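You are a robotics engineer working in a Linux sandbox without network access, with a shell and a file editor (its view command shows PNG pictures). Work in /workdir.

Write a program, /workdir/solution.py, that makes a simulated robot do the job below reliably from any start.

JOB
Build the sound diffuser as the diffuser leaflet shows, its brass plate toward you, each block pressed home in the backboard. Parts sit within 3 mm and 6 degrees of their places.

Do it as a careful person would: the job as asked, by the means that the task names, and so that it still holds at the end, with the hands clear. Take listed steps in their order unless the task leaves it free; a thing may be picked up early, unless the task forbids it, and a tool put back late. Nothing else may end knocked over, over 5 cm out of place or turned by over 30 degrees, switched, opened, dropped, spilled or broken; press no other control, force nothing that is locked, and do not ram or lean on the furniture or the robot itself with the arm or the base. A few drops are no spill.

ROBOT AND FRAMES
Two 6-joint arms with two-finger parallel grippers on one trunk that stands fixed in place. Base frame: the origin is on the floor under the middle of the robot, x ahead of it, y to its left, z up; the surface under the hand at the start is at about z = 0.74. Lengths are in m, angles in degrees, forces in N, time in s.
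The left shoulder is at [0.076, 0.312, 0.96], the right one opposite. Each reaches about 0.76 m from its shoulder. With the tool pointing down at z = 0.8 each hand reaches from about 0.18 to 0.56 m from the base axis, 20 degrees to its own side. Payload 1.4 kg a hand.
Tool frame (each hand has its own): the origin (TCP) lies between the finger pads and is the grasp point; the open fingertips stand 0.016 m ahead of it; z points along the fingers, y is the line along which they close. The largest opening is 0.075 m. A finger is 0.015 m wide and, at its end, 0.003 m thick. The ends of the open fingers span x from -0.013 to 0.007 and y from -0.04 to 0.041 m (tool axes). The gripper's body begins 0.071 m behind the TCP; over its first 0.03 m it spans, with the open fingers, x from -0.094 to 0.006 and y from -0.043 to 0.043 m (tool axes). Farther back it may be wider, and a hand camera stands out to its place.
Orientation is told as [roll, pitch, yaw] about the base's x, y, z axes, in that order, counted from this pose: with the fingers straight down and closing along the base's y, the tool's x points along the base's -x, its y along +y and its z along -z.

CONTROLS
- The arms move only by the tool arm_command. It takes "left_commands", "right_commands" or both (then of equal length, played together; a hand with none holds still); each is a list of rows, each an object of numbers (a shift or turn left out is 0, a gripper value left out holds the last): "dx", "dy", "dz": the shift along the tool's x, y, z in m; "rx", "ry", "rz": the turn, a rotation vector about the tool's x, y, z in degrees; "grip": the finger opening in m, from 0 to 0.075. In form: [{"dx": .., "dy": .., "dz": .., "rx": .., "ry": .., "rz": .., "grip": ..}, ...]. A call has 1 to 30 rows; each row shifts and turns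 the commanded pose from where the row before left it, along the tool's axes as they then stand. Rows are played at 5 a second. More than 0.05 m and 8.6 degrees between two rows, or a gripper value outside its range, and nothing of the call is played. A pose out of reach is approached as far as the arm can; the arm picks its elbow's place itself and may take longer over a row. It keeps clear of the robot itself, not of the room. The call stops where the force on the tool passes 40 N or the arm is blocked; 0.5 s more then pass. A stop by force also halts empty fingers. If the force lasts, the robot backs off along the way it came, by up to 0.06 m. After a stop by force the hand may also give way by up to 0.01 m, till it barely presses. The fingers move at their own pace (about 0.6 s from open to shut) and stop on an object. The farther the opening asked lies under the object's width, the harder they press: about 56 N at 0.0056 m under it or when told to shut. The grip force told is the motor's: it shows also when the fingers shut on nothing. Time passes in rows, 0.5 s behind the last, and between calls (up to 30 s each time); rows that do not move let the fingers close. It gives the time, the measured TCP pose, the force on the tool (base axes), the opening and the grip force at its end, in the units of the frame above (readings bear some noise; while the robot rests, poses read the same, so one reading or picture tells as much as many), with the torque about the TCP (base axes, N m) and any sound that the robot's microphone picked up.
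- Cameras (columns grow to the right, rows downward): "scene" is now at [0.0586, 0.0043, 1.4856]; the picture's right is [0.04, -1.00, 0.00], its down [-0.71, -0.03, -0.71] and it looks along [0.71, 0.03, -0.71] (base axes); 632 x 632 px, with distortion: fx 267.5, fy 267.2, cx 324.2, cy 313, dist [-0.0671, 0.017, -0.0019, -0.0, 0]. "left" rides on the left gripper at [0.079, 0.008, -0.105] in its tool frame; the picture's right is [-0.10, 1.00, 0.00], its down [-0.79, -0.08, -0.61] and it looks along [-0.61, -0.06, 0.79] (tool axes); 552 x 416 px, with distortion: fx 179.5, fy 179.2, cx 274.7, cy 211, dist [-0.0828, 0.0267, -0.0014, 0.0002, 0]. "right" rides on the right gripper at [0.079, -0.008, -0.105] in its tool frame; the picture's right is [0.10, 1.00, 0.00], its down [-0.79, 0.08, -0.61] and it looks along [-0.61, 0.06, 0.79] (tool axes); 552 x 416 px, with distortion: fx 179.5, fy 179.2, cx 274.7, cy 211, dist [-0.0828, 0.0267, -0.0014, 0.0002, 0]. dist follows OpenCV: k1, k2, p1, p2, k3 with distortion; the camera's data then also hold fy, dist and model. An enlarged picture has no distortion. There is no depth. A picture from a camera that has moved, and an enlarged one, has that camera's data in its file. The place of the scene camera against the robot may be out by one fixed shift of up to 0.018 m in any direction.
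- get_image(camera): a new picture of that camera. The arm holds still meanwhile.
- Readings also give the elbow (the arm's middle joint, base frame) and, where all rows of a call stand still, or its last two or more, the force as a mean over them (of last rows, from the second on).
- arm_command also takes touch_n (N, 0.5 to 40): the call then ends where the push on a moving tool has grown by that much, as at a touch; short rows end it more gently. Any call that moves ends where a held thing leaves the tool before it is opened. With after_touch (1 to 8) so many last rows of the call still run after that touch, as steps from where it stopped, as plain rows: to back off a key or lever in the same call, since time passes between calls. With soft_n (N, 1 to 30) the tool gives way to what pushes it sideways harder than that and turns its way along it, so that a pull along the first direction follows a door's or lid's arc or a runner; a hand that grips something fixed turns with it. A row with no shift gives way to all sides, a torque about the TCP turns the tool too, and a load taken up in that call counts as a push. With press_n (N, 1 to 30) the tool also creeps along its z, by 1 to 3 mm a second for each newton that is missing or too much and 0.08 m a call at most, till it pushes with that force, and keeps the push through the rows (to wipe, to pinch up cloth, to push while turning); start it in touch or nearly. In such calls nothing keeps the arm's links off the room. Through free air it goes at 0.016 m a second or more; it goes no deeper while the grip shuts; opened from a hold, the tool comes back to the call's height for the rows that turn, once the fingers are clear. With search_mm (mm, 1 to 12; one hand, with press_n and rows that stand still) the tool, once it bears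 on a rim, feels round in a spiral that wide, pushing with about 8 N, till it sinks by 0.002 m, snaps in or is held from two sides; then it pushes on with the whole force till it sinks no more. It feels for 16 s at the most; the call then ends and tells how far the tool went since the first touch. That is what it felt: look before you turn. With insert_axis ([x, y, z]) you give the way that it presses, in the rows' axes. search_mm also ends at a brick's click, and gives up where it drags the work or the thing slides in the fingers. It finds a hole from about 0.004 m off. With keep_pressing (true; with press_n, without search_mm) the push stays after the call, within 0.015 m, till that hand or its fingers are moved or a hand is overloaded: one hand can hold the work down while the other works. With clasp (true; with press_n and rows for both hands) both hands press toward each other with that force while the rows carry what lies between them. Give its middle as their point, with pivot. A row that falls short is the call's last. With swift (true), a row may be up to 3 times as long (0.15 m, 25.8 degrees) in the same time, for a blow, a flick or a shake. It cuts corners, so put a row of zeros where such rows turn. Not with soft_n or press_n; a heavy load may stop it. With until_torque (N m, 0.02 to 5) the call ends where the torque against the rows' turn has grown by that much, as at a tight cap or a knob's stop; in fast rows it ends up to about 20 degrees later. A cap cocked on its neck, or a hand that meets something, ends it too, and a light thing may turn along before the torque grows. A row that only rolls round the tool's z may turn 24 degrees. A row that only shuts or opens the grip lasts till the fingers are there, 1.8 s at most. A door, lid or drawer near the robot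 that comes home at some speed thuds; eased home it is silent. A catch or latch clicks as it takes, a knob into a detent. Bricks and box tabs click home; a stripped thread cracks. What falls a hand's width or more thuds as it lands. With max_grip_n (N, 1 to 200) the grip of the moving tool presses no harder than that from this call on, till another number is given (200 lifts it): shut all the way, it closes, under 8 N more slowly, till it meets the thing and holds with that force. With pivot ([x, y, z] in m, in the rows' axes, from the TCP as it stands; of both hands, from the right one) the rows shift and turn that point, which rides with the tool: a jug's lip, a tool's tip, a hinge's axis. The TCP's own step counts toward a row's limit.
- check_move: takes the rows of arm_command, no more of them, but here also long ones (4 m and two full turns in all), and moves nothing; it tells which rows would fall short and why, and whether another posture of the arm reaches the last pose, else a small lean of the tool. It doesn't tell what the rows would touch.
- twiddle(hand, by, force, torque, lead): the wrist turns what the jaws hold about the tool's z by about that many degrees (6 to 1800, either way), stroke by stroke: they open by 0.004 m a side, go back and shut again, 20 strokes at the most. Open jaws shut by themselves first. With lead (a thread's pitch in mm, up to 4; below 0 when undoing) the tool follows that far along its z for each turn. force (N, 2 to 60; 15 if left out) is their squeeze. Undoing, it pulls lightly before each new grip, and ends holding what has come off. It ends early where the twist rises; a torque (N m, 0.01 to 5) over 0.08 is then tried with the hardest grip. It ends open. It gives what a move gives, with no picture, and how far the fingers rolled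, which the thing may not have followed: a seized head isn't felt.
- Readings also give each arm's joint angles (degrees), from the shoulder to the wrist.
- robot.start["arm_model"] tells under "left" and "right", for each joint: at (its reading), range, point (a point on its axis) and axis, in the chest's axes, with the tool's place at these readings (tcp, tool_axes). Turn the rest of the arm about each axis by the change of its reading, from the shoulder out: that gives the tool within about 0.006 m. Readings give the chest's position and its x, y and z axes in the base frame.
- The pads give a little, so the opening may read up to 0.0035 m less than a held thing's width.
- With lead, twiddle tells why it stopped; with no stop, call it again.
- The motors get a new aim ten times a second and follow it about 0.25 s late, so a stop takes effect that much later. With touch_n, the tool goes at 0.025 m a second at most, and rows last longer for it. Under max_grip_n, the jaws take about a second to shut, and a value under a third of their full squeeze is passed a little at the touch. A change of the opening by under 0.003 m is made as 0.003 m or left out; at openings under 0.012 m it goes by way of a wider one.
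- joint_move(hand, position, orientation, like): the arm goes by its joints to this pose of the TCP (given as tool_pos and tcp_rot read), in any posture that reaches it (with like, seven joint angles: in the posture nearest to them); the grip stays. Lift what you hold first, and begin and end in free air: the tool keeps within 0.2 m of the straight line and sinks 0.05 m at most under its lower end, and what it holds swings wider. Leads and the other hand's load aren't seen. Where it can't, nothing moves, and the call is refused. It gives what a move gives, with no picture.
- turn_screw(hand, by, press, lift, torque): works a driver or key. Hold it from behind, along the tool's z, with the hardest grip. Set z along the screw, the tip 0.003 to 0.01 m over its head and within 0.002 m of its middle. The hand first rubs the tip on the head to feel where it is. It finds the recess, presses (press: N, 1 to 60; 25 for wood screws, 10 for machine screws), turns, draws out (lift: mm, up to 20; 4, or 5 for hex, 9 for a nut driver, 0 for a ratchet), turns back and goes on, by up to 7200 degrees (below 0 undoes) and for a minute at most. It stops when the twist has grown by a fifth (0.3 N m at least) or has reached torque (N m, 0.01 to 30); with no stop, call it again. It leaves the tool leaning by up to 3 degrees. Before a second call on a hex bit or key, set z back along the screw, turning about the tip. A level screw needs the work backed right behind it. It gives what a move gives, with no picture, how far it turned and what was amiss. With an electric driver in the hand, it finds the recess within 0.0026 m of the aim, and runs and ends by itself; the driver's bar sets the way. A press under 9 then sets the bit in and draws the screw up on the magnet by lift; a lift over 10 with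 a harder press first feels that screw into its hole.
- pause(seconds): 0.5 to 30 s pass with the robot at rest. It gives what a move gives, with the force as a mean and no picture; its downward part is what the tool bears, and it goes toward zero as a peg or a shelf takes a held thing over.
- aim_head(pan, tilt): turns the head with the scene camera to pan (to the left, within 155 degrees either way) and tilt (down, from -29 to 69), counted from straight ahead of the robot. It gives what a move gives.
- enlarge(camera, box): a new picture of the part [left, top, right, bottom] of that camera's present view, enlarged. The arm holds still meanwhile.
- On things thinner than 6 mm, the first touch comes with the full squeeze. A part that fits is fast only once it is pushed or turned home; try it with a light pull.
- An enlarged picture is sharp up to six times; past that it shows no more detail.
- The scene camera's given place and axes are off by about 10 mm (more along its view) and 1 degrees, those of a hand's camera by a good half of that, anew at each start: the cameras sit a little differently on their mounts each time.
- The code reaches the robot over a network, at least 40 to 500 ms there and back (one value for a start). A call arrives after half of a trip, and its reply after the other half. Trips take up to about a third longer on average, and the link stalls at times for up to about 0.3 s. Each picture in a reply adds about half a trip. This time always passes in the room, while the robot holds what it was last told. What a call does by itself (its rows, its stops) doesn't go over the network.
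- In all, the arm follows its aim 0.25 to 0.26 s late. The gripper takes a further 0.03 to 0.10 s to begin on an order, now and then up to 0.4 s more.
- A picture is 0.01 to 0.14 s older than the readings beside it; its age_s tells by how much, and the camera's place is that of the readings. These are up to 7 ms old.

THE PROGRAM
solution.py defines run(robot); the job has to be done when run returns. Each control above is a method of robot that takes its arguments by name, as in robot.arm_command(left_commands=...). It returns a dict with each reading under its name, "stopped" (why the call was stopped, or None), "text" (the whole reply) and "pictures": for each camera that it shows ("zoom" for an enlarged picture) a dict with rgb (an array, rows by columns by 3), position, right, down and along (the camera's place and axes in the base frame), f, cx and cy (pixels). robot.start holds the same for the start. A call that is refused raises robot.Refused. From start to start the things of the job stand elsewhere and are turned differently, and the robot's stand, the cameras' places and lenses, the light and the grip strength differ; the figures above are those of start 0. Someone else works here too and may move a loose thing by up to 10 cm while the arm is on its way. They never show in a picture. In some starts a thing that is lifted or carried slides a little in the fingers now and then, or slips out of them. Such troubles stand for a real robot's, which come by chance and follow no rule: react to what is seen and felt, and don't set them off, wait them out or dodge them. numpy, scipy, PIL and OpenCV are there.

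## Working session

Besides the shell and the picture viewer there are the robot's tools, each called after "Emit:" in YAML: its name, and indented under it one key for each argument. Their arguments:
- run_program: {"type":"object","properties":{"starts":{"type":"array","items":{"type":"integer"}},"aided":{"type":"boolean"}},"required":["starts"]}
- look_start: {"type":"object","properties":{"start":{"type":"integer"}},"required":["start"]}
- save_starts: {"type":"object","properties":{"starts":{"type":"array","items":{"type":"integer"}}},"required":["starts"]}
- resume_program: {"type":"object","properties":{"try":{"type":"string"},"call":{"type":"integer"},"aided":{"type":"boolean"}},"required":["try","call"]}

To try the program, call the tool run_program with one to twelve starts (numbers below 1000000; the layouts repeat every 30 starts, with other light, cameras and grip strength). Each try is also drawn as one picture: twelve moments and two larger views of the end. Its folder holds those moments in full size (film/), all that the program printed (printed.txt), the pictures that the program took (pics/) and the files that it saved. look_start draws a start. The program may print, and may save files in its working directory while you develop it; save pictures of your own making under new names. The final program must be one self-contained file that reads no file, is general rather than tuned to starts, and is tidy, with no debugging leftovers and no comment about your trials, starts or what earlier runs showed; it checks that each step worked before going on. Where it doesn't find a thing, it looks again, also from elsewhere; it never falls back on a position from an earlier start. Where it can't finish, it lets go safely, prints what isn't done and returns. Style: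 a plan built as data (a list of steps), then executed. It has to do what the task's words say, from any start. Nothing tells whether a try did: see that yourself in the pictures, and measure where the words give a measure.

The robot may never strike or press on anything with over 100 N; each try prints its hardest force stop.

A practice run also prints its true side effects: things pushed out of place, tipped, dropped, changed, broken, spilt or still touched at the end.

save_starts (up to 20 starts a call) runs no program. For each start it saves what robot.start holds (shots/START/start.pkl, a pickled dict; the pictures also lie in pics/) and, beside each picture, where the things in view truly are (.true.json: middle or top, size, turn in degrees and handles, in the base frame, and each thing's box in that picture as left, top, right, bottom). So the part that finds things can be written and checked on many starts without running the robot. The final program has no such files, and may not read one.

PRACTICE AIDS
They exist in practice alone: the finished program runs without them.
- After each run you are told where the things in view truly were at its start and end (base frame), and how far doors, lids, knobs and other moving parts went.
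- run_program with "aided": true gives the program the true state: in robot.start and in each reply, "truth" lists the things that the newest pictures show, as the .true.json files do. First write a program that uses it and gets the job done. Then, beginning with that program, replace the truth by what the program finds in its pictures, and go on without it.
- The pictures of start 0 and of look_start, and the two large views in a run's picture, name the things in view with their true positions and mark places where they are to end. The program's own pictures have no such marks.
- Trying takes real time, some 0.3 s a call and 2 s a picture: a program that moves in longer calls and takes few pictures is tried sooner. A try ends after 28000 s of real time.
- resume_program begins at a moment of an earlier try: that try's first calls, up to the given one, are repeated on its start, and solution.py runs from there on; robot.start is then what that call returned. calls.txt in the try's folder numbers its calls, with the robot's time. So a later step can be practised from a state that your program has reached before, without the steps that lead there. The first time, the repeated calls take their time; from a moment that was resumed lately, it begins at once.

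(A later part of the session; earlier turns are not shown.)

Emit:
run_program:
  starts: [0,4,5,7,9,17,18,19,13,14,15,16]
  aided: true

```text
start 0: the program ran to its end; ended at 255 s after 168 calls; force stops 0; side effects: diffuser block4 is still touched; picture: runs/020_start0/film.png
truly, at the start (base frame, m): short block middle [0.45, 0.22, 0.768], turned -93.0 degrees; tall block middle [0.61, -0.29, 0.793], turned -93.0 degrees; medium block middle [0.53, -0.215, 0.781], turned -91.0 degrees; tall block middle [0.51, 0.295, 0.793], turned -90.0 degrees; short block middle [0.45, -0.215, 0.768], turned -89.0 degrees; medium block middle [0.45, 0.145, 0.781], turned -83.0 degrees; extra tall block middle [0.53, 0.22, 0.806], turned -86.0 degrees; short block middle [0.53, 0.145, 0.768], turned -88.0 degrees; extra tall block middle [0.51, -0.365, 0.806], turned -83.0 degrees; tall block middle [0.45, -0.29, 0.793], turned -94.0 degrees; short block middle [0.61, 0.145, 0.768], turned -95.0 degrees; extra tall block middle [0.61, 0.22, 0.806], turned -88.0 degrees; medium block middle [0.61, -0.215, 0.781], turned -96.0 degrees; tall block middle [0.53, -0.29, 0.793], turned -97.0 degrees; reel deck zero button middle [0.258, 0.625, 0.894], slid to -0.0 (shut 0.0, open 0.002); reel deck stop button middle [0.216, 0.625, 0.894], slid to -0.0 (shut 0.0, open 0.002)
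truly, at the end (base frame, m): short block middle [0.477, 0.049, 0.779], turned -90.0 degrees; tall block middle [0.61, -0.29, 0.793], turned -93.0 degrees; medium block middle [0.53, -0.215, 0.781], turned -91.0 degrees; tall block middle [0.51, 0.295, 0.793], turned -90.0 degrees; short block middle [0.477, -0.121, 0.822], turned -90.0 degrees; medium block middle [0.45, 0.145, 0.781], turned -83.0 degrees; extra tall block middle [0.53, 0.22, 0.806], turned -86.0 degrees; short block middle [0.519, -0.077, 0.779], turned -89.0 degrees; extra tall block middle [0.51, -0.365, 0.806], turned -83.0 degrees; tall block middle [0.45, -0.29, 0.793], turned -94.0 degrees; short block middle [0.561, 0.007, 0.779], turned -90.0 degrees; extra tall block middle [0.61, 0.22, 0.806], turned -88.0 degrees; medium block middle [0.61, -0.215, 0.781], turned -96.0 degrees; tall block middle [0.53, -0.29, 0.793], turned -96.0 degrees; diffuser backboard middle [0.519, -0.035, 0.761], turned -90.0 degrees; diffuser tray middle [0.56, -0.035, 0.751], turned -90.0 degrees
truly, parts that move: reel deck zero button slides from 0 (shut) to 2 (open) mm: -0 at the start, -0 to -0 on the way, -0 at the end; reel deck stop button slides from 0 (shut) to 2 (open) mm: -0 at the start, -0 to -0 on the way, -0 at the end
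Seat the short block of row 3, column 5: the short block has slid too far in the fingers
Seat the short block of row 3, column 5: the short block has slid too far in the fingers
Seat the short block of row 3, column 5: the short block has slid too far in the fingers
Seat the short block of row 3, column 5: the short block has slid too far in the fingers
Seat the short block of row 3, column 5: the short block has slid too far in the fingers
Seat the short block of row 3, column 5: the short block has slid too far in the fingers
Seat the short block of row 3, column 5: the short block has slid too far in the fingers
Seat the short block of row 3, column 5: the short block has slid too far in the fingers

start 4: the program ran to its end; ended at 201 s after 104 calls; force stops 0; side effects: none; picture: runs/020_start4/film.png
truly, at the start (base frame, m): short block middle [0.45, 0.22, 0.768], turned -93.0 degrees; tall block middle [0.61, -0.29, 0.793], turned -93.0 degrees; medium block middle [0.53, -0.215, 0.781], turned -91.0 degrees; tall block middle [0.51, 0.295, 0.793], turned -90.0 degrees; short block middle [0.45, -0.215, 0.768], turned -89.0 degrees; medium block middle [0.45, 0.145, 0.781], turned -83.0 degrees; extra tall block middle [0.53, 0.22, 0.806], turned -86.0 degrees; short block middle [0.53, 0.145, 0.768], turned -88.0 degrees; extra tall block middle [0.51, -0.365, 0.806], turned -83.0 degrees; tall block middle [0.45, -0.29, 0.793], turned -94.0 degrees; short block middle [0.61, 0.145, 0.768], turned -95.0 degrees; extra tall block middle [0.61, 0.22, 0.806], turned -88.0 degrees; medium block middle [0.61, -0.215, 0.781], turned -96.0 degrees; tall block middle [0.53, -0.29, 0.793], turned -97.0 degrees; reel deck zero button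 middle [0.258, 0.625, 0.894], slid to -0.0 (shut 0.0, open 0.002); reel deck stop button middle [0.216, 0.625, 0.894], slid to -0.0 (shut 0.0, open 0.002)
truly, at the end (base frame, m): short block middle [0.45, 0.22, 0.768], turned -93.0 degrees; tall block middle [0.61, -0.29, 0.793], turned -93.0 degrees; medium block middle [0.531, -0.215, 0.781], turned -95.0 degrees; tall block middle [0.51, 0.295, 0.793], turned -90.0 degrees; short block middle [0.468, -0.203, 0.77], turned -89.0 degrees; medium block middle [0.45, 0.145, 0.781], turned -83.0 degrees; extra tall block middle [0.53, 0.22, 0.806], turned -86.0 degrees; short block middle [0.516, -0.075, 0.78], turned -91.0 degrees; extra tall block middle [0.51, -0.365, 0.806], turned -83.0 degrees; tall block middle [0.45, -0.29, 0.793], turned -94.0 degrees; short block middle [0.559, 0.008, 0.779], turned -91.0 degrees; extra tall block middle [0.61, 0.22, 0.806], turned -88.0 degrees; medium block middle [0.61, -0.215, 0.781], turned -96.0 degrees; tall block middle [0.53, -0.29, 0.793], turned -97.0 degrees; diffuser backboard middle [0.517, -0.033, 0.761], turned -91.0 degrees; reel deck zero button middle [0.258, 0.625, 0.894], slid to -0.0 (shut 0.0, open 0.002)
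truly, parts that move: reel deck zero button slides from 0 (shut) to 2 (open) mm: -0 at the start, -0 to -0 on the way, -0 at the end; reel deck stop button slides from 0 (shut) to 2 (open) mm: -0 at the start, -0 to -0 on the way, -0 at the end
Seat the short block of row 2, column 4: the short block has slid too far in the fingers
Seat the short block of row 2, column 4: the left hand's picture does not show the things where they were
Seat the short block of row 2, column 4: the short block did not snap home
Seat the short block of row 2, column 4: the short block has slid too far in the fingers
Seat the short block of row 2, column 4: the short block has slid too far in the fingers
Seat the short block of row 2, column 4: the short block has slid too far in the fingers
Seat the short block of row 2, column 4: the short block has slid too far in the fingers
Seat the short block of row 2, column 4: the right arm was stopped in row 10 (right hand): the held thing left the tool; the commanded pose is now the measured one

start 5: the program ran to its end; ended at 718 s after 467 calls; force stops 0; side effects: none; picture: runs/020_start5/film.png
truly, at the start (base frame, m): short block middle [0.45, 0.22, 0.768], turned -93.0 degrees; tall block middle [0.61, -0.29, 0.793], turned -93.0 degrees; medium block middle [0.53, -0.215, 0.781], turned -91.0 degrees; tall block middle [0.51, 0.295, 0.793], turned -90.0 degrees; short block middle [0.45, -0.215, 0.768], turned -89.0 degrees; medium block middle [0.45, 0.145, 0.781], turned -83.0 degrees; extra tall block middle [0.53, 0.22, 0.806], turned -86.0 degrees; short block middle [0.53, 0.145, 0.768], turned -88.0 degrees; extra tall block middle [0.51, -0.365, 0.806], turned -83.0 degrees; tall block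 middle [0.45, -0.29, 0.793], turned -94.0 degrees; short block middle [0.61, 0.145, 0.768], turned -95.0 degrees; extra tall block middle [0.61, 0.22, 0.806], turned -88.0 degrees; medium block middle [0.61, -0.215, 0.781], turned -96.0 degrees; tall block middle [0.53, -0.29, 0.793], turned -97.0 degrees; diffuser backboard middle [0.52, -0.035, 0.761], turned -90.0 degrees; diffuser tray middle [0.56, -0.035, 0.751], turned -90.0 degrees
truly, at the end (base frame, m): short block middle [0.476, 0.049, 0.779], turned -90.0 degrees; tall block middle [0.477, -0.077, 0.804], turned -91.0 degrees; medium block middle [0.477, -0.035, 0.791], turned -90.0 degrees; tall block middle [0.56, 0.049, 0.804], turned -90.0 degrees; short block middle [0.477, -0.119, 0.779], turned -90.0 degrees; medium block middle [0.518, 0.049, 0.791], turned -90.0 degrees; extra tall block middle [0.561, -0.035, 0.816], turned -90.0 degrees; short block middle [0.519, -0.077, 0.779], turned -89.0 degrees; extra tall block middle [0.519, -0.119, 0.816], turned -91.0 degrees; tall block middle [0.561, -0.118, 0.804], turned -90.0 degrees; short block middle [0.56, 0.007, 0.779], turned -90.0 degrees; extra tall block middle [0.518, 0.007, 0.816], turned -89.0 degrees; medium block middle [0.561, -0.076, 0.791], turned -90.0 degrees; tall block middle [0.476, 0.007, 0.804], turned -90.0 degrees; reel deck zero button middle [0.258, 0.625, 0.894], slid to -0.0 (shut 0.0, open 0.002); reel deck play button middle [0.174, 0.625, 0.894], slid to -0.0 (shut 0.0, open 0.002)
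truly, parts that move: reel deck zero button slides from 0 (shut) to 2 (open) mm: -0 at the start, -0 to -0 on the way, -0 at the end; reel deck stop button slides from 0 (shut) to 2 (open) mm: -0 at the start, -0 to -0 on the way, -0 at the end; reel deck play button slides from 0 (shut) to 2 (open) mm: -0 at the start, -0 to -0 on the way, -0 at the end
The diffuser is built.

start 7: the program ran to its end; ended at 557 s after 366 calls; force stops 0; side effects: none; picture: runs/020_start7/film.png
truly, at the start (base frame, m): short block middle [0.45, 0.22, 0.768], turned -93.0 degrees; tall block middle [0.61, -0.29, 0.793], turned -93.0 degrees; medium block middle [0.53, -0.215, 0.781], turned -91.0 degrees; tall block middle [0.51, 0.295, 0.793], turned -90.0 degrees; short block middle [0.45, -0.215, 0.768], turned -89.0 degrees; medium block middle [0.45, 0.145, 0.781], turned -83.0 degrees; extra tall block middle [0.53, 0.22, 0.806], turned -86.0 degrees; short block middle [0.53, 0.145, 0.768], turned -88.0 degrees; extra tall block middle [0.51, -0.365, 0.806], turned -83.0 degrees; tall block middle [0.45, -0.29, 0.793], turned -94.0 degrees; short block middle [0.61, 0.145, 0.768], turned -95.0 degrees; extra tall block middle [0.61, 0.22, 0.806], turned -88.0 degrees; medium block middle [0.61, -0.215, 0.781], turned -96.0 degrees; tall block middle [0.53, -0.29, 0.793], turned -97.0 degrees; reel deck zero button middle [0.258, 0.625, 0.894], slid to -0.0 (shut 0.0, open 0.002); reel deck stop button middle [0.216, 0.625, 0.894], slid to -0.0 (shut 0.0, open 0.002)
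truly, at the end (base frame, m): short block middle [0.478, 0.05, 0.779], turned -90.0 degrees; tall block middle [0.668, -0.293, 0.77], turned -92.0 degrees; medium block middle [0.579, -0.145, 0.792], turned 119.0 degrees; tall block middle [0.325, 0.135, 0.76], turned 46.0 degrees; short block middle [0.478, -0.118, 0.779], turned -90.0 degrees; medium block middle [0.52, 0.05, 0.791], turned -90.0 degrees; extra tall block middle [0.521, 0.108, 0.806], turned -89.0 degrees; short block middle [0.52, -0.076, 0.779], turned -90.0 degrees; extra tall block middle [0.62, -0.363, 0.77], turned -126.0 degrees; tall block middle [0.382, -0.275, 0.762], turned -121.0 degrees; short block middle [0.562, 0.008, 0.779], turned -90.0 degrees; extra tall block middle [0.234, 0.004, 0.76], turned 2.0 degrees; medium block middle [0.562, -0.076, 0.791], turned -90.0 degrees; tall block middle [0.48, -0.292, 0.77], turned -74.0 degrees; reel deck zero button middle [0.258, 0.625, 0.894], slid to -0.0 (shut 0.0, open 0.002); reel deck stop button middle [0.216, 0.625, 0.894], slid to -0.0 (shut 0.0, open 0.002)
truly, parts that move: reel deck zero button slides from 0 (shut) to 2 (open) mm: -0 at the start, -0 to -0 on the way, -0 at the end; reel deck stop button slides from 0 (shut) to 2 (open) mm: -0 at the start, -0 to -0 on the way, -0 at the end
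Seat the short block of row 3, column 5: the short block did not go into its socket
Seat the short block of row 3, column 5: the short block did not go into its socket
drop trouble the left arm does not reach [0.554 0.036 1.013]

start 9: the program ran to its end; ended at 266 s after 145 calls; force stops 0; side effects: diffuser block4 is still touched; picture: runs/020_start9/film.png
truly, at the start (base frame, m): short block middle [0.45, 0.22, 0.768], turned -93.0 degrees; tall block middle [0.61, -0.29, 0.793], turned -93.0 degrees; medium block middle [0.53, -0.215, 0.781], turned -91.0 degrees; tall block middle [0.51, 0.295, 0.793], turned -90.0 degrees; short block middle [0.45, -0.215, 0.768], turned -89.0 degrees; medium block middle [0.45, 0.145, 0.781], turned -83.0 degrees; extra tall block middle [0.53, 0.22, 0.806], turned -86.0 degrees; short block middle [0.53, 0.145, 0.768], turned -88.0 degrees; extra tall block middle [0.51, -0.365, 0.806], turned -83.0 degrees; tall block middle [0.45, -0.29, 0.793], turned -94.0 degrees; short block middle [0.61, 0.145, 0.768], turned -95.0 degrees; extra tall block middle [0.61, 0.22, 0.806], turned -88.0 degrees; medium block middle [0.61, -0.215, 0.781], turned -96.0 degrees; tall block middle [0.53, -0.29, 0.793], turned -97.0 degrees; reel deck zero button middle [0.258, 0.625, 0.894], slid to -0.0 (shut 0.0, open 0.002); reel deck stop button middle [0.216, 0.625, 0.894], slid to -0.0 (shut 0.0, open 0.002)
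truly, at the end (base frame, m): short block middle [0.478, 0.049, 0.779], turned -90.0 degrees; tall block middle [0.61, -0.29, 0.793], turned -93.0 degrees; medium block middle [0.53, -0.215, 0.781], turned -91.0 degrees; tall block middle [0.51, 0.295, 0.793], turned -90.0 degrees; short block middle [0.478, -0.12, 0.822], turned -90.0 degrees; medium block middle [0.45, 0.145, 0.781], turned -83.0 degrees; extra tall block middle [0.53, 0.22, 0.806], turned -86.0 degrees; short block middle [0.519, -0.077, 0.779], turned -90.0 degrees; extra tall block middle [0.51, -0.365, 0.806], turned -83.0 degrees; tall block middle [0.45, -0.29, 0.793], turned -94.0 degrees; short block middle [0.562, 0.007, 0.779], turned -90.0 degrees; extra tall block middle [0.61, 0.22, 0.806], turned -88.0 degrees; medium block middle [0.61, -0.215, 0.781], turned -96.0 degrees; tall block middle [0.53, -0.29, 0.793], turned -97.0 degrees; diffuser backboard middle [0.519, -0.035, 0.761], turned -90.0 degrees; diffuser tray middle [0.56, -0.035, 0.751], turned -90.0 degrees
truly, parts that move: reel deck zero button slides from 0 (shut) to 2 (open) mm: -0 at the start, -0 to -0 on the way, -0 at the end; reel deck stop button slides from 0 (shut) to 2 (open) mm: -0 at the start, -0 to -0 on the way, -0 at the end
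Seat the short block of row 3, column 5: the short block has slid too far in the fingers
Seat the short block of row 3, column 5: the short block has slid too far in the fingers
Seat the short block of row 3, column 5: the short block has slid too far in the fingers
Seat the short block of row 3, column 5: the short block has slid too far in the fingers
Seat the short block of row 3, column 5: the short block has slid too far in the fingers
Seat the short block of row 3, column 5: the short block has slid too far in the fingers
Seat the short block of row 3, column 5: the short block has slid too far in the fingers
Seat the short block of row 3, column 5: the short block has slid too far in the fingers

start 17: the program ran to its end; ended at 310 s after 178 calls; force stops 0; side effects: none; picture: runs/020_start17/film.png
truly, at the start (base frame, m): short block middle [0.45, 0.22, 0.768], turned -93.0 degrees; tall block middle [0.61, -0.29, 0.793], turned -93.0 degrees; medium block middle [0.53, -0.215, 0.781], turned -91.0 degrees; tall block middle [0.51, 0.295, 0.793], turned -90.0 degrees; short block middle [0.45, -0.215, 0.768], turned -89.0 degrees; medium block middle [0.45, 0.145, 0.781], turned -83.0 degrees; extra tall block middle [0.53, 0.22, 0.806], turned -86.0 degrees; short block middle [0.53, 0.145, 0.768], turned -88.0 degrees; extra tall block middle [0.51, -0.365, 0.806], turned -83.0 degrees; tall block middle [0.45, -0.29, 0.793], turned -94.0 degrees; short block middle [0.61, 0.145, 0.768], turned -95.0 degrees; extra tall block middle [0.61, 0.22, 0.806], turned -88.0 degrees; medium block middle [0.61, -0.215, 0.781], turned -96.0 degrees; tall block middle [0.53, -0.29, 0.793], turned -97.0 degrees; reel deck zero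 button middle [0.258, 0.625, 0.894], slid to -0.0 (shut 0.0, open 0.002); reel deck stop button middle [0.216, 0.625, 0.894], slid to -0.0 (shut 0.0, open 0.002)
truly, at the end (base frame, m): short block middle [0.478, 0.049, 0.779], turned -90.0 degrees; tall block middle [0.609, -0.29, 0.793], turned -91.0 degrees; medium block middle [0.53, -0.215, 0.781], turned -91.0 degrees; tall block middle [0.51, 0.295, 0.793], turned -90.0 degrees; short block middle [0.478, -0.119, 0.779], turned -90.0 degrees; medium block middle [0.45, 0.145, 0.781], turned -83.0 degrees; extra tall block middle [0.53, 0.22, 0.806], turned -86.0 degrees; short block middle [0.52, -0.077, 0.779], turned -89.0 degrees; extra tall block middle [0.51, -0.365, 0.806], turned -83.0 degrees; tall block middle [0.451, -0.29, 0.793], turned -95.0 degrees; short block middle [0.562, 0.007, 0.779], turned -90.0 degrees; extra tall block middle [0.61, 0.22, 0.806], turned -88.0 degrees; medium block middle [0.63, -0.173, 0.77], turned -136.0 degrees; tall block middle [0.53, -0.29, 0.793], turned -97.0 degrees; diffuser tray middle [0.56, -0.035, 0.751], turned -90.0 degrees; diffuser backboard middle [0.52, -0.035, 0.761], turned -90.0 degrees
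truly, parts that move: reel deck zero button slides from 0 (shut) to 2 (open) mm: -0 at the start, -0 to -0 on the way, -0 at the end; reel deck stop button slides from 0 (shut) to 2 (open) mm: -0 at the start, -0 to -0 on the way, -0 at the end
Seat the medium block of row 1, column 4: the fingers did not close on the medium block
Seat the medium block of row 1, column 4: the backboard is not where it was
Seat the medium block of row 1, column 4: the right hand's picture does not show the things where they were
Seat the medium block of row 1, column 4: the fingers did not close on the medium block
Seat the medium block of row 1, column 4: the right hand's picture does not show the things where they were
Seat the medium block of row 1, column 4: the medium block is not where it was
Seat the medium block of row 1, column 4: the medium block is not where it was
Seat the medium block of row 1, column 4: the right arm does not reach [ 0.604 -0.134  0.897]

start 18: the program ran to its end; ended at 458 s after 333 calls; force stops 0; side effects: none; picture: runs/020_start18/film.png
truly, at the start (base frame, m): short block middle [0.45, 0.22, 0.768], turned -93.0 degrees; tall block middle [0.61, -0.29, 0.793], turned -93.0 degrees; medium block middle [0.53, -0.215, 0.781], turned -91.0 degrees; tall block middle [0.51, 0.295, 0.793], turned -90.0 degrees; short block middle [0.45, -0.215, 0.768], turned -89.0 degrees; medium block middle [0.45, 0.145, 0.781], turned -83.0 degrees; extra tall block middle [0.53, 0.22, 0.806], turned -86.0 degrees; short block middle [0.53, 0.145, 0.768], turned -88.0 degrees; extra tall block middle [0.51, -0.365, 0.806], turned -83.0 degrees; tall block middle [0.45, -0.29, 0.793], turned -94.0 degrees; short block middle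 [0.61, 0.145, 0.768], turned -95.0 degrees; extra tall block middle [0.61, 0.22, 0.806], turned -88.0 degrees; medium block middle [0.61, -0.215, 0.781], turned -96.0 degrees; tall block middle [0.53, -0.29, 0.793], turned -97.0 degrees; diffuser backboard middle [0.52, -0.035, 0.761], turned -90.0 degrees; diffuser tray middle [0.56, -0.035, 0.751], turned -90.0 degrees
truly, at the end (base frame, m): short block middle [0.56, 0.011, 0.779], turned -90.0 degrees; tall block middle [0.61, -0.29, 0.793], turned -93.0 degrees; medium block middle [0.53, -0.215, 0.781], turned -91.0 degrees; tall block middle [0.51, 0.295, 0.793], turned -90.0 degrees; short block middle [0.474, -0.208, 0.77], turned -92.0 degrees; medium block middle [0.45, 0.145, 0.781], turned -83.0 degrees; extra tall block middle [0.53, 0.22, 0.806], turned -86.0 degrees; short block middle [0.518, -0.073, 0.779], turned -90.0 degrees; extra tall block middle [0.51, -0.365, 0.806], turned -83.0 degrees; tall block middle [0.45, -0.29, 0.793], turned -94.0 degrees; short block middle [0.476, 0.053, 0.779], turned -90.0 degrees; extra tall block middle [0.61, 0.22, 0.806], turned -88.0 degrees; medium block middle [0.61, -0.215, 0.781], turned -96.0 degrees; tall block middle [0.53, -0.29, 0.793], turned -97.0 degrees; reel deck zero button middle [0.258, 0.625, 0.894], slid to -0.0 (shut 0.0, open 0.002); reel deck stop button middle [0.216, 0.625, 0.894], slid to -0.0 (shut 0.0, open 0.002)
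truly, parts that move: reel deck stop button slides from 0 (shut) to 2 (open) mm: -0 at the start, -0 to -0 on the way, -0 at the end; reel deck zero button slides from 0 (shut) to 2 (open) mm: -0 at the start, -0 to -0 on the way, -0 at the end
Seat the short block of row 2, column 4: the extra tall block is not where it was
Seat the short block of row 3, column 1: the short block did not snap home
Seat the short block of row 3, column 1: the short block did not go into its socket
Seat the short block of row 3, column 1: the short block did not go into its socket
Seat the short block of row 3, column 1: the short block did not go into its socket
Seat the short block of row 3, column 1: the short block did not go into its socket
Seat the short block of row 3, column 1: the short block did not go into its socket
Seat the short block of row 3, column 1: the short block did not go into its socket
Seat the short block of row 3, column 1: the right arm was stopped in row 17 (right hand): the held thing left the tool; the commanded pose is now the measured one

start 19: the program ran to its end; ended at 462 s after 330 calls; force stops 0; side effects: none; picture: runs/020_start19/film.png
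truly, at the start (base frame, m): short block middle [0.45, 0.22, 0.768], turned -93.0 degrees; tall block middle [0.61, -0.29, 0.793], turned -93.0 degrees; medium block middle [0.53, -0.215, 0.781], turned -91.0 degrees; tall block middle [0.51, 0.295, 0.793], turned -90.0 degrees; short block middle [0.45, -0.215, 0.768], turned -89.0 degrees; medium block middle [0.45, 0.145, 0.781], turned -83.0 degrees; extra tall block middle [0.53, 0.22, 0.806], turned -86.0 degrees; short block middle [0.53, 0.145, 0.768], turned -88.0 degrees; extra tall block middle [0.51, -0.365, 0.806], turned -83.0 degrees; tall block middle [0.45, -0.29, 0.793], turned -94.0 degrees; short block middle [0.61, 0.145, 0.768], turned -95.0 degrees; extra tall block middle [0.61, 0.22, 0.806], turned -88.0 degrees; medium block middle [0.61, -0.215, 0.781], turned -96.0 degrees; tall block middle [0.53, -0.29, 0.793], turned -97.0 degrees; diffuser backboard middle [0.52, -0.035, 0.761], turned -90.0 degrees; diffuser tray middle [0.56, -0.035, 0.751], turned -90.0 degrees
truly, at the end (base frame, m): short block middle [0.477, 0.05, 0.779], turned -90.0 degrees; tall block middle [0.61, -0.29, 0.793], turned -93.0 degrees; medium block middle [0.53, -0.215, 0.781], turned -91.0 degrees; tall block middle [0.51, 0.295, 0.793], turned -90.0 degrees; short block middle [0.477, -0.118, 0.779], turned 180.0 degrees; medium block middle [0.519, 0.05, 0.791], turned -90.0 degrees; extra tall block middle [0.53, 0.22, 0.806], turned -86.0 degrees; short block middle [0.519, -0.076, 0.779], turned -89.0 degrees; extra tall block middle [0.51, -0.365, 0.806], turned -83.0 degrees; tall block middle [0.471, -0.299, 0.795], turned -120.0 degrees; short block middle [0.561, 0.008, 0.779], turned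 -90.0 degrees; extra tall block middle [0.61, 0.22, 0.806], turned -88.0 degrees; medium block middle [0.561, -0.076, 0.791], turned -90.0 degrees; tall block middle [0.53, -0.29, 0.793], turned -96.0 degrees; diffuser backboard middle [0.519, -0.034, 0.761], turned -90.0 degrees; diffuser tray middle [0.56, -0.035, 0.751], turned -90.0 degrees
truly, parts that move: reel deck zero button slides from 0 (shut) to 2 (open) mm: -0 at the start, -0 to -0 on the way, -0 at the end
Seat the short block of row 3, column 5: the short block has slid too far in the fingers
Seat the short block of row 3, column 5: the short block has slid too far in the fingers
Seat the short block of row 3, column 5: the short block has slid too far in the fingers
Seat the short block of row 3, column 5: the right arm was stopped in row 11 (right hand): the held thing left the tool; the commanded pose is now the measured one
Seat the medium block of row 2, column 1: the medium block is not where it was
Seat the medium block of row 2, column 1: the medium block did not snap home
Seat the medium block of row 2, column 1: the medium block is not where it was
Seat the medium block of row 3, column 3: the tall block is not where it was
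Seat the medium block of row 3, column 3: the tall block is not where it was
Seat the medium block of row 3, column 3: the tall block is not where it was
Seat the medium block of row 3, column 3: the tall block is not where it was
Seat the medium block of row 3, column 3: the tall block is not where it was
Seat the medium block of row 3, column 3: the tall block is not where it was
Seat the medium block of row 3, column 3: the tall block is not where it was
Seat the medium block of row 3, column 3: the tall block is not where it was

start 13: the program ran to its end; ended at 248 s after 205 calls; force stops 0; side effects: none; picture: runs/020_start13/film.png
truly, at the start (base frame, m): short block middle [0.45, 0.22, 0.768], turned -93.0 degrees; tall block middle [0.61, -0.29, 0.793], turned -93.0 degrees; medium block middle [0.53, -0.215, 0.781], turned -91.0 degrees; tall block middle [0.51, 0.295, 0.793], turned -90.0 degrees; short block middle [0.45, -0.215, 0.768], turned -89.0 degrees; medium block middle [0.45, 0.145, 0.781], turned -83.0 degrees; extra tall block middle [0.53, 0.22, 0.806], turned -86.0 degrees; short block middle [0.53, 0.145, 0.768], turned -88.0 degrees; extra tall block middle [0.51, -0.365, 0.806], turned -83.0 degrees; tall block middle [0.45, -0.29, 0.793], turned -94.0 degrees; short block middle [0.61, 0.145, 0.768], turned -95.0 degrees; extra tall block middle [0.61, 0.22, 0.806], turned -88.0 degrees; medium block middle [0.61, -0.215, 0.781], turned -96.0 degrees; tall block middle [0.53, -0.29, 0.793], turned -97.0 degrees; reel deck zero button middle [0.258, 0.625, 0.894], slid to -0.0 (shut 0.0, open 0.002); reel deck stop button middle [0.216, 0.625, 0.894], slid to -0.0 (shut 0.0, open 0.002)
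truly, at the end (base frame, m): short block middle [0.487, 0.115, 0.77], turned -155.0 degrees; tall block middle [0.567, -0.151, 0.792], turned -114.0 degrees; medium block middle [0.519, -0.22, 0.77], turned -83.0 degrees; tall block middle [0.702, 0.106, 0.77], turned 0.0 degrees; short block middle [0.47, -0.238, 0.768], turned -85.0 degrees; medium block middle [0.452, 0.146, 0.781], turned -72.0 degrees; extra tall block middle [0.563, 0.113, 0.785], turned 18.0 degrees; short block middle [0.484, -0.091, 0.79], turned -89.0 degrees; extra tall block middle [0.512, -0.351, 0.806], turned -83.0 degrees; tall block middle [0.39, -0.219, 0.76], turned -175.0 degrees; short block middle [0.477, 0.052, 0.79], turned -75.0 degrees; extra tall block middle [0.61, 0.22, 0.806], turned -88.0 degrees; medium block middle [0.61, -0.215, 0.781], turned -96.0 degrees; tall block middle [0.53, -0.29, 0.793], turned -97.0 degrees; reel deck zero button middle [0.258, 0.625, 0.894], slid to -0.0 (shut 0.0, open 0.002); reel deck stop button middle [0.216, 0.625, 0.894], slid to -0.0 (shut 0.0, open 0.002)
truly, parts that move: reel deck zero button slides from 0 (shut) to 2 (open) mm: -0 at the start, -0 to -0 on the way, -0 at the end; reel deck stop button slides from 0 (shut) to 2 (open) mm: -0 at the start, -0 to -0 on the way, -0 at the end
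drop trouble the right arm was stopped in row 3 (right hand): the held thing left the tool; the commanded pose is now the measured one
drop trouble the short block is not where it was

start 14: the program ran to its end; ended at 307 s after 219 calls; force stops 0; side effects: none; picture: runs/020_start14/film.png
truly, at the start (base frame, m): short block middle [0.45, 0.22, 0.768], turned -93.0 degrees; tall block middle [0.61, -0.29, 0.793], turned -93.0 degrees; medium block middle [0.53, -0.215, 0.781], turned -91.0 degrees; tall block middle [0.51, 0.295, 0.793], turned -90.0 degrees; short block middle [0.45, -0.215, 0.768], turned -89.0 degrees; medium block middle [0.45, 0.145, 0.781], turned -83.0 degrees; extra tall block middle [0.53, 0.22, 0.806], turned -86.0 degrees; short block middle [0.53, 0.145, 0.768], turned -88.0 degrees; extra tall block middle [0.51, -0.365, 0.806], turned -83.0 degrees; tall block middle [0.45, -0.29, 0.793], turned -94.0 degrees; short block middle [0.61, 0.145, 0.768], turned -95.0 degrees; extra tall block middle [0.61, 0.22, 0.806], turned -88.0 degrees; medium block middle [0.61, -0.215, 0.781], turned -96.0 degrees; tall block middle [0.53, -0.29, 0.793], turned -97.0 degrees; reel deck zero button middle [0.258, 0.625, 0.894], slid to -0.0 (shut 0.0, open 0.002); reel deck stop button middle [0.216, 0.625, 0.894], slid to -0.0 (shut 0.0, open 0.002)
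truly, at the end (base frame, m): short block middle [0.475, 0.049, 0.779], turned -90.0 degrees; tall block middle [0.574, -0.226, 0.77], turned -75.0 degrees; medium block middle [0.509, -0.207, 0.77], turned -81.0 degrees; tall block middle [0.474, 0.124, 0.77], turned -89.0 degrees; short block middle [0.371, -0.231, 0.758], turned -98.0 degrees; medium block middle [0.386, 0.144, 0.76], turned -85.0 degrees; extra tall block middle [0.627, 0.084, 0.77], turned -133.0 degrees; short block middle [0.517, -0.077, 0.779], turned -89.0 degrees; extra tall block middle [0.51, -0.343, 0.806], turned -84.0 degrees; tall block middle [0.3, -0.134, 0.76], turned -142.0 degrees; short block middle [0.559, 0.007, 0.779], turned -90.0 degrees; extra tall block middle [0.589, 0.222, 0.77], turned -112.0 degrees; medium block middle [0.691, -0.06, 0.77], turned -58.0 degrees; tall block middle [0.53, -0.29, 0.793], turned -97.0 degrees; reel deck zero button middle [0.258, 0.625, 0.894], slid to -0.0 (shut 0.0, open 0.002); reel deck stop button middle [0.216, 0.625, 0.894], slid to -0.0 (shut 0.0, open 0.002)
truly, parts that move: reel deck zero button slides from 0 (shut) to 2 (open) mm: -0 at the start, -0 to -0 on the way, -0 at the end; reel deck stop button slides from 0 (shut) to 2 (open) mm: -0 at the start, -0 to -0 on the way, -0 at the end

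start 15: the program ran to its end; ended at 441 s after 342 calls; force stops 0; side effects: none; picture: runs/020_start15/film.png
truly, at the start (base frame, m): short block middle [0.45, 0.22, 0.768], turned -93.0 degrees; tall block middle [0.61, -0.29, 0.793], turned -93.0 degrees; medium block middle [0.53, -0.215, 0.781], turned -91.0 degrees; tall block middle [0.51, 0.295, 0.793], turned -90.0 degrees; short block middle [0.45, -0.215, 0.768], turned -89.0 degrees; medium block middle [0.45, 0.145, 0.781], turned -83.0 degrees; extra tall block middle [0.53, 0.22, 0.806], turned -86.0 degrees; short block middle [0.53, 0.145, 0.768], turned -88.0 degrees; extra tall block middle [0.51, -0.365, 0.806], turned -83.0 degrees; tall block middle [0.45, -0.29, 0.793], turned -94.0 degrees; short block middle [0.61, 0.145, 0.768], turned -95.0 degrees; extra tall block middle [0.61, 0.22, 0.806], turned -88.0 degrees; medium block middle [0.61, -0.215, 0.781], turned -96.0 degrees; tall block middle [0.53, -0.29, 0.793], turned -97.0 degrees; reel deck zero button middle [0.258, 0.625, 0.894], slid to -0.0 (shut 0.0, open 0.002); reel deck stop button middle [0.216, 0.625, 0.894], slid to -0.0 (shut 0.0, open 0.002)
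truly, at the end (base frame, m): short block middle [0.478, 0.049, 0.779], turned -90.0 degrees; tall block middle [0.561, -0.121, 0.814], turned -90.0 degrees; medium block middle [0.21, -0.019, 0.76], turned -100.0 degrees; tall block middle [0.414, 0.011, 0.78], turned -107.0 degrees; short block middle [0.477, -0.119, 0.779], turned -90.0 degrees; medium block middle [0.52, 0.049, 0.791], turned -90.0 degrees; extra tall block middle [0.522, 0.106, 0.806], turned -88.0 degrees; short block middle [0.562, 0.007, 0.779], turned -90.0 degrees; extra tall block middle [0.343, -0.438, 0.76], turned -124.0 degrees; tall block middle [0.301, -0.026, 0.76], turned 22.0 degrees; short block middle [0.519, -0.077, 0.779], turned -90.0 degrees; extra tall block middle [0.578, 0.114, 0.784], turned 90.0 degrees; medium block middle [0.561, -0.077, 0.791], turned -90.0 degrees; tall block middle [0.492, -0.025, 0.792], turned 89.0 degrees; reel deck zero button middle [0.258, 0.625, 0.894], slid to -0.0 (shut 0.0, open 0.002); reel deck stop button middle [0.216, 0.625, 0.894], slid to -0.0 (shut 0.0, open 0.002)
truly, parts that move: reel deck zero button slides from 0 (shut) to 2 (open) mm: -0 at the start, -0 to -0 on the way, -0 at the end; reel deck stop button slides from 0 (shut) to 2 (open) mm: -0 at the start, -0 to -0 on the way, -0 at the end
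Seat the short block of row 1, column 2: the short block is not where it was
Seat the short block of row 3, column 5: the short block has slid too far in the fingers
Seat the short block of row 3, column 5: the short block has slid too far in the fingers

start 16: the program ran to its end; ended at 497 s after 320 calls; force stops 0; side effects: none; picture: runs/020_start16/film.png
truly, at the start (base frame, m): short block middle [0.45, 0.22, 0.768], turned -93.0 degrees; tall block middle [0.61, -0.29, 0.793], turned -93.0 degrees; medium block middle [0.53, -0.215, 0.781], turned -91.0 degrees; tall block middle [0.51, 0.295, 0.793], turned -90.0 degrees; short block middle [0.45, -0.215, 0.768], turned -89.0 degrees; medium block middle [0.45, 0.145, 0.781], turned -83.0 degrees; extra tall block middle [0.53, 0.22, 0.806], turned -86.0 degrees; short block middle [0.53, 0.145, 0.768], turned -88.0 degrees; extra tall block middle [0.51, -0.365, 0.806], turned -83.0 degrees; tall block middle [0.45, -0.29, 0.793], turned -94.0 degrees; short block middle [0.61, 0.145, 0.768], turned -95.0 degrees; extra tall block middle [0.61, 0.22, 0.806], turned -88.0 degrees; medium block middle [0.61, -0.215, 0.781], turned -96.0 degrees; tall block middle [0.53, -0.29, 0.793], turned -97.0 degrees; diffuser backboard middle [0.52, -0.035, 0.761], turned -90.0 degrees; diffuser tray middle [0.56, -0.035, 0.751], turned -90.0 degrees
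truly, at the end (base frame, m): short block middle [0.475, 0.049, 0.779], turned -90.0 degrees; tall block middle [0.544, -0.232, 0.77], turned -52.0 degrees; medium block middle [0.475, -0.035, 0.791], turned -90.0 degrees; tall block middle [0.559, 0.05, 0.804], turned -90.0 degrees; short block middle [0.475, -0.119, 0.779], turned -89.0 degrees; medium block middle [0.517, 0.05, 0.791], turned -90.0 degrees; extra tall block middle [0.311, 0.17, 0.76], turned -112.0 degrees; short block middle [0.517, -0.076, 0.779], turned -89.0 degrees; extra tall block middle [0.487, -0.317, 0.77], turned -54.0 degrees; tall block middle [0.433, -0.298, 0.793], turned -174.0 degrees; short block middle [0.559, 0.008, 0.779], turned -90.0 degrees; extra tall block middle [0.595, 0.193, 0.77], turned 161.0 degrees; medium block middle [0.559, -0.076, 0.791], turned -90.0 degrees; tall block middle [0.559, -0.118, 0.804], turned -90.0 degrees
```

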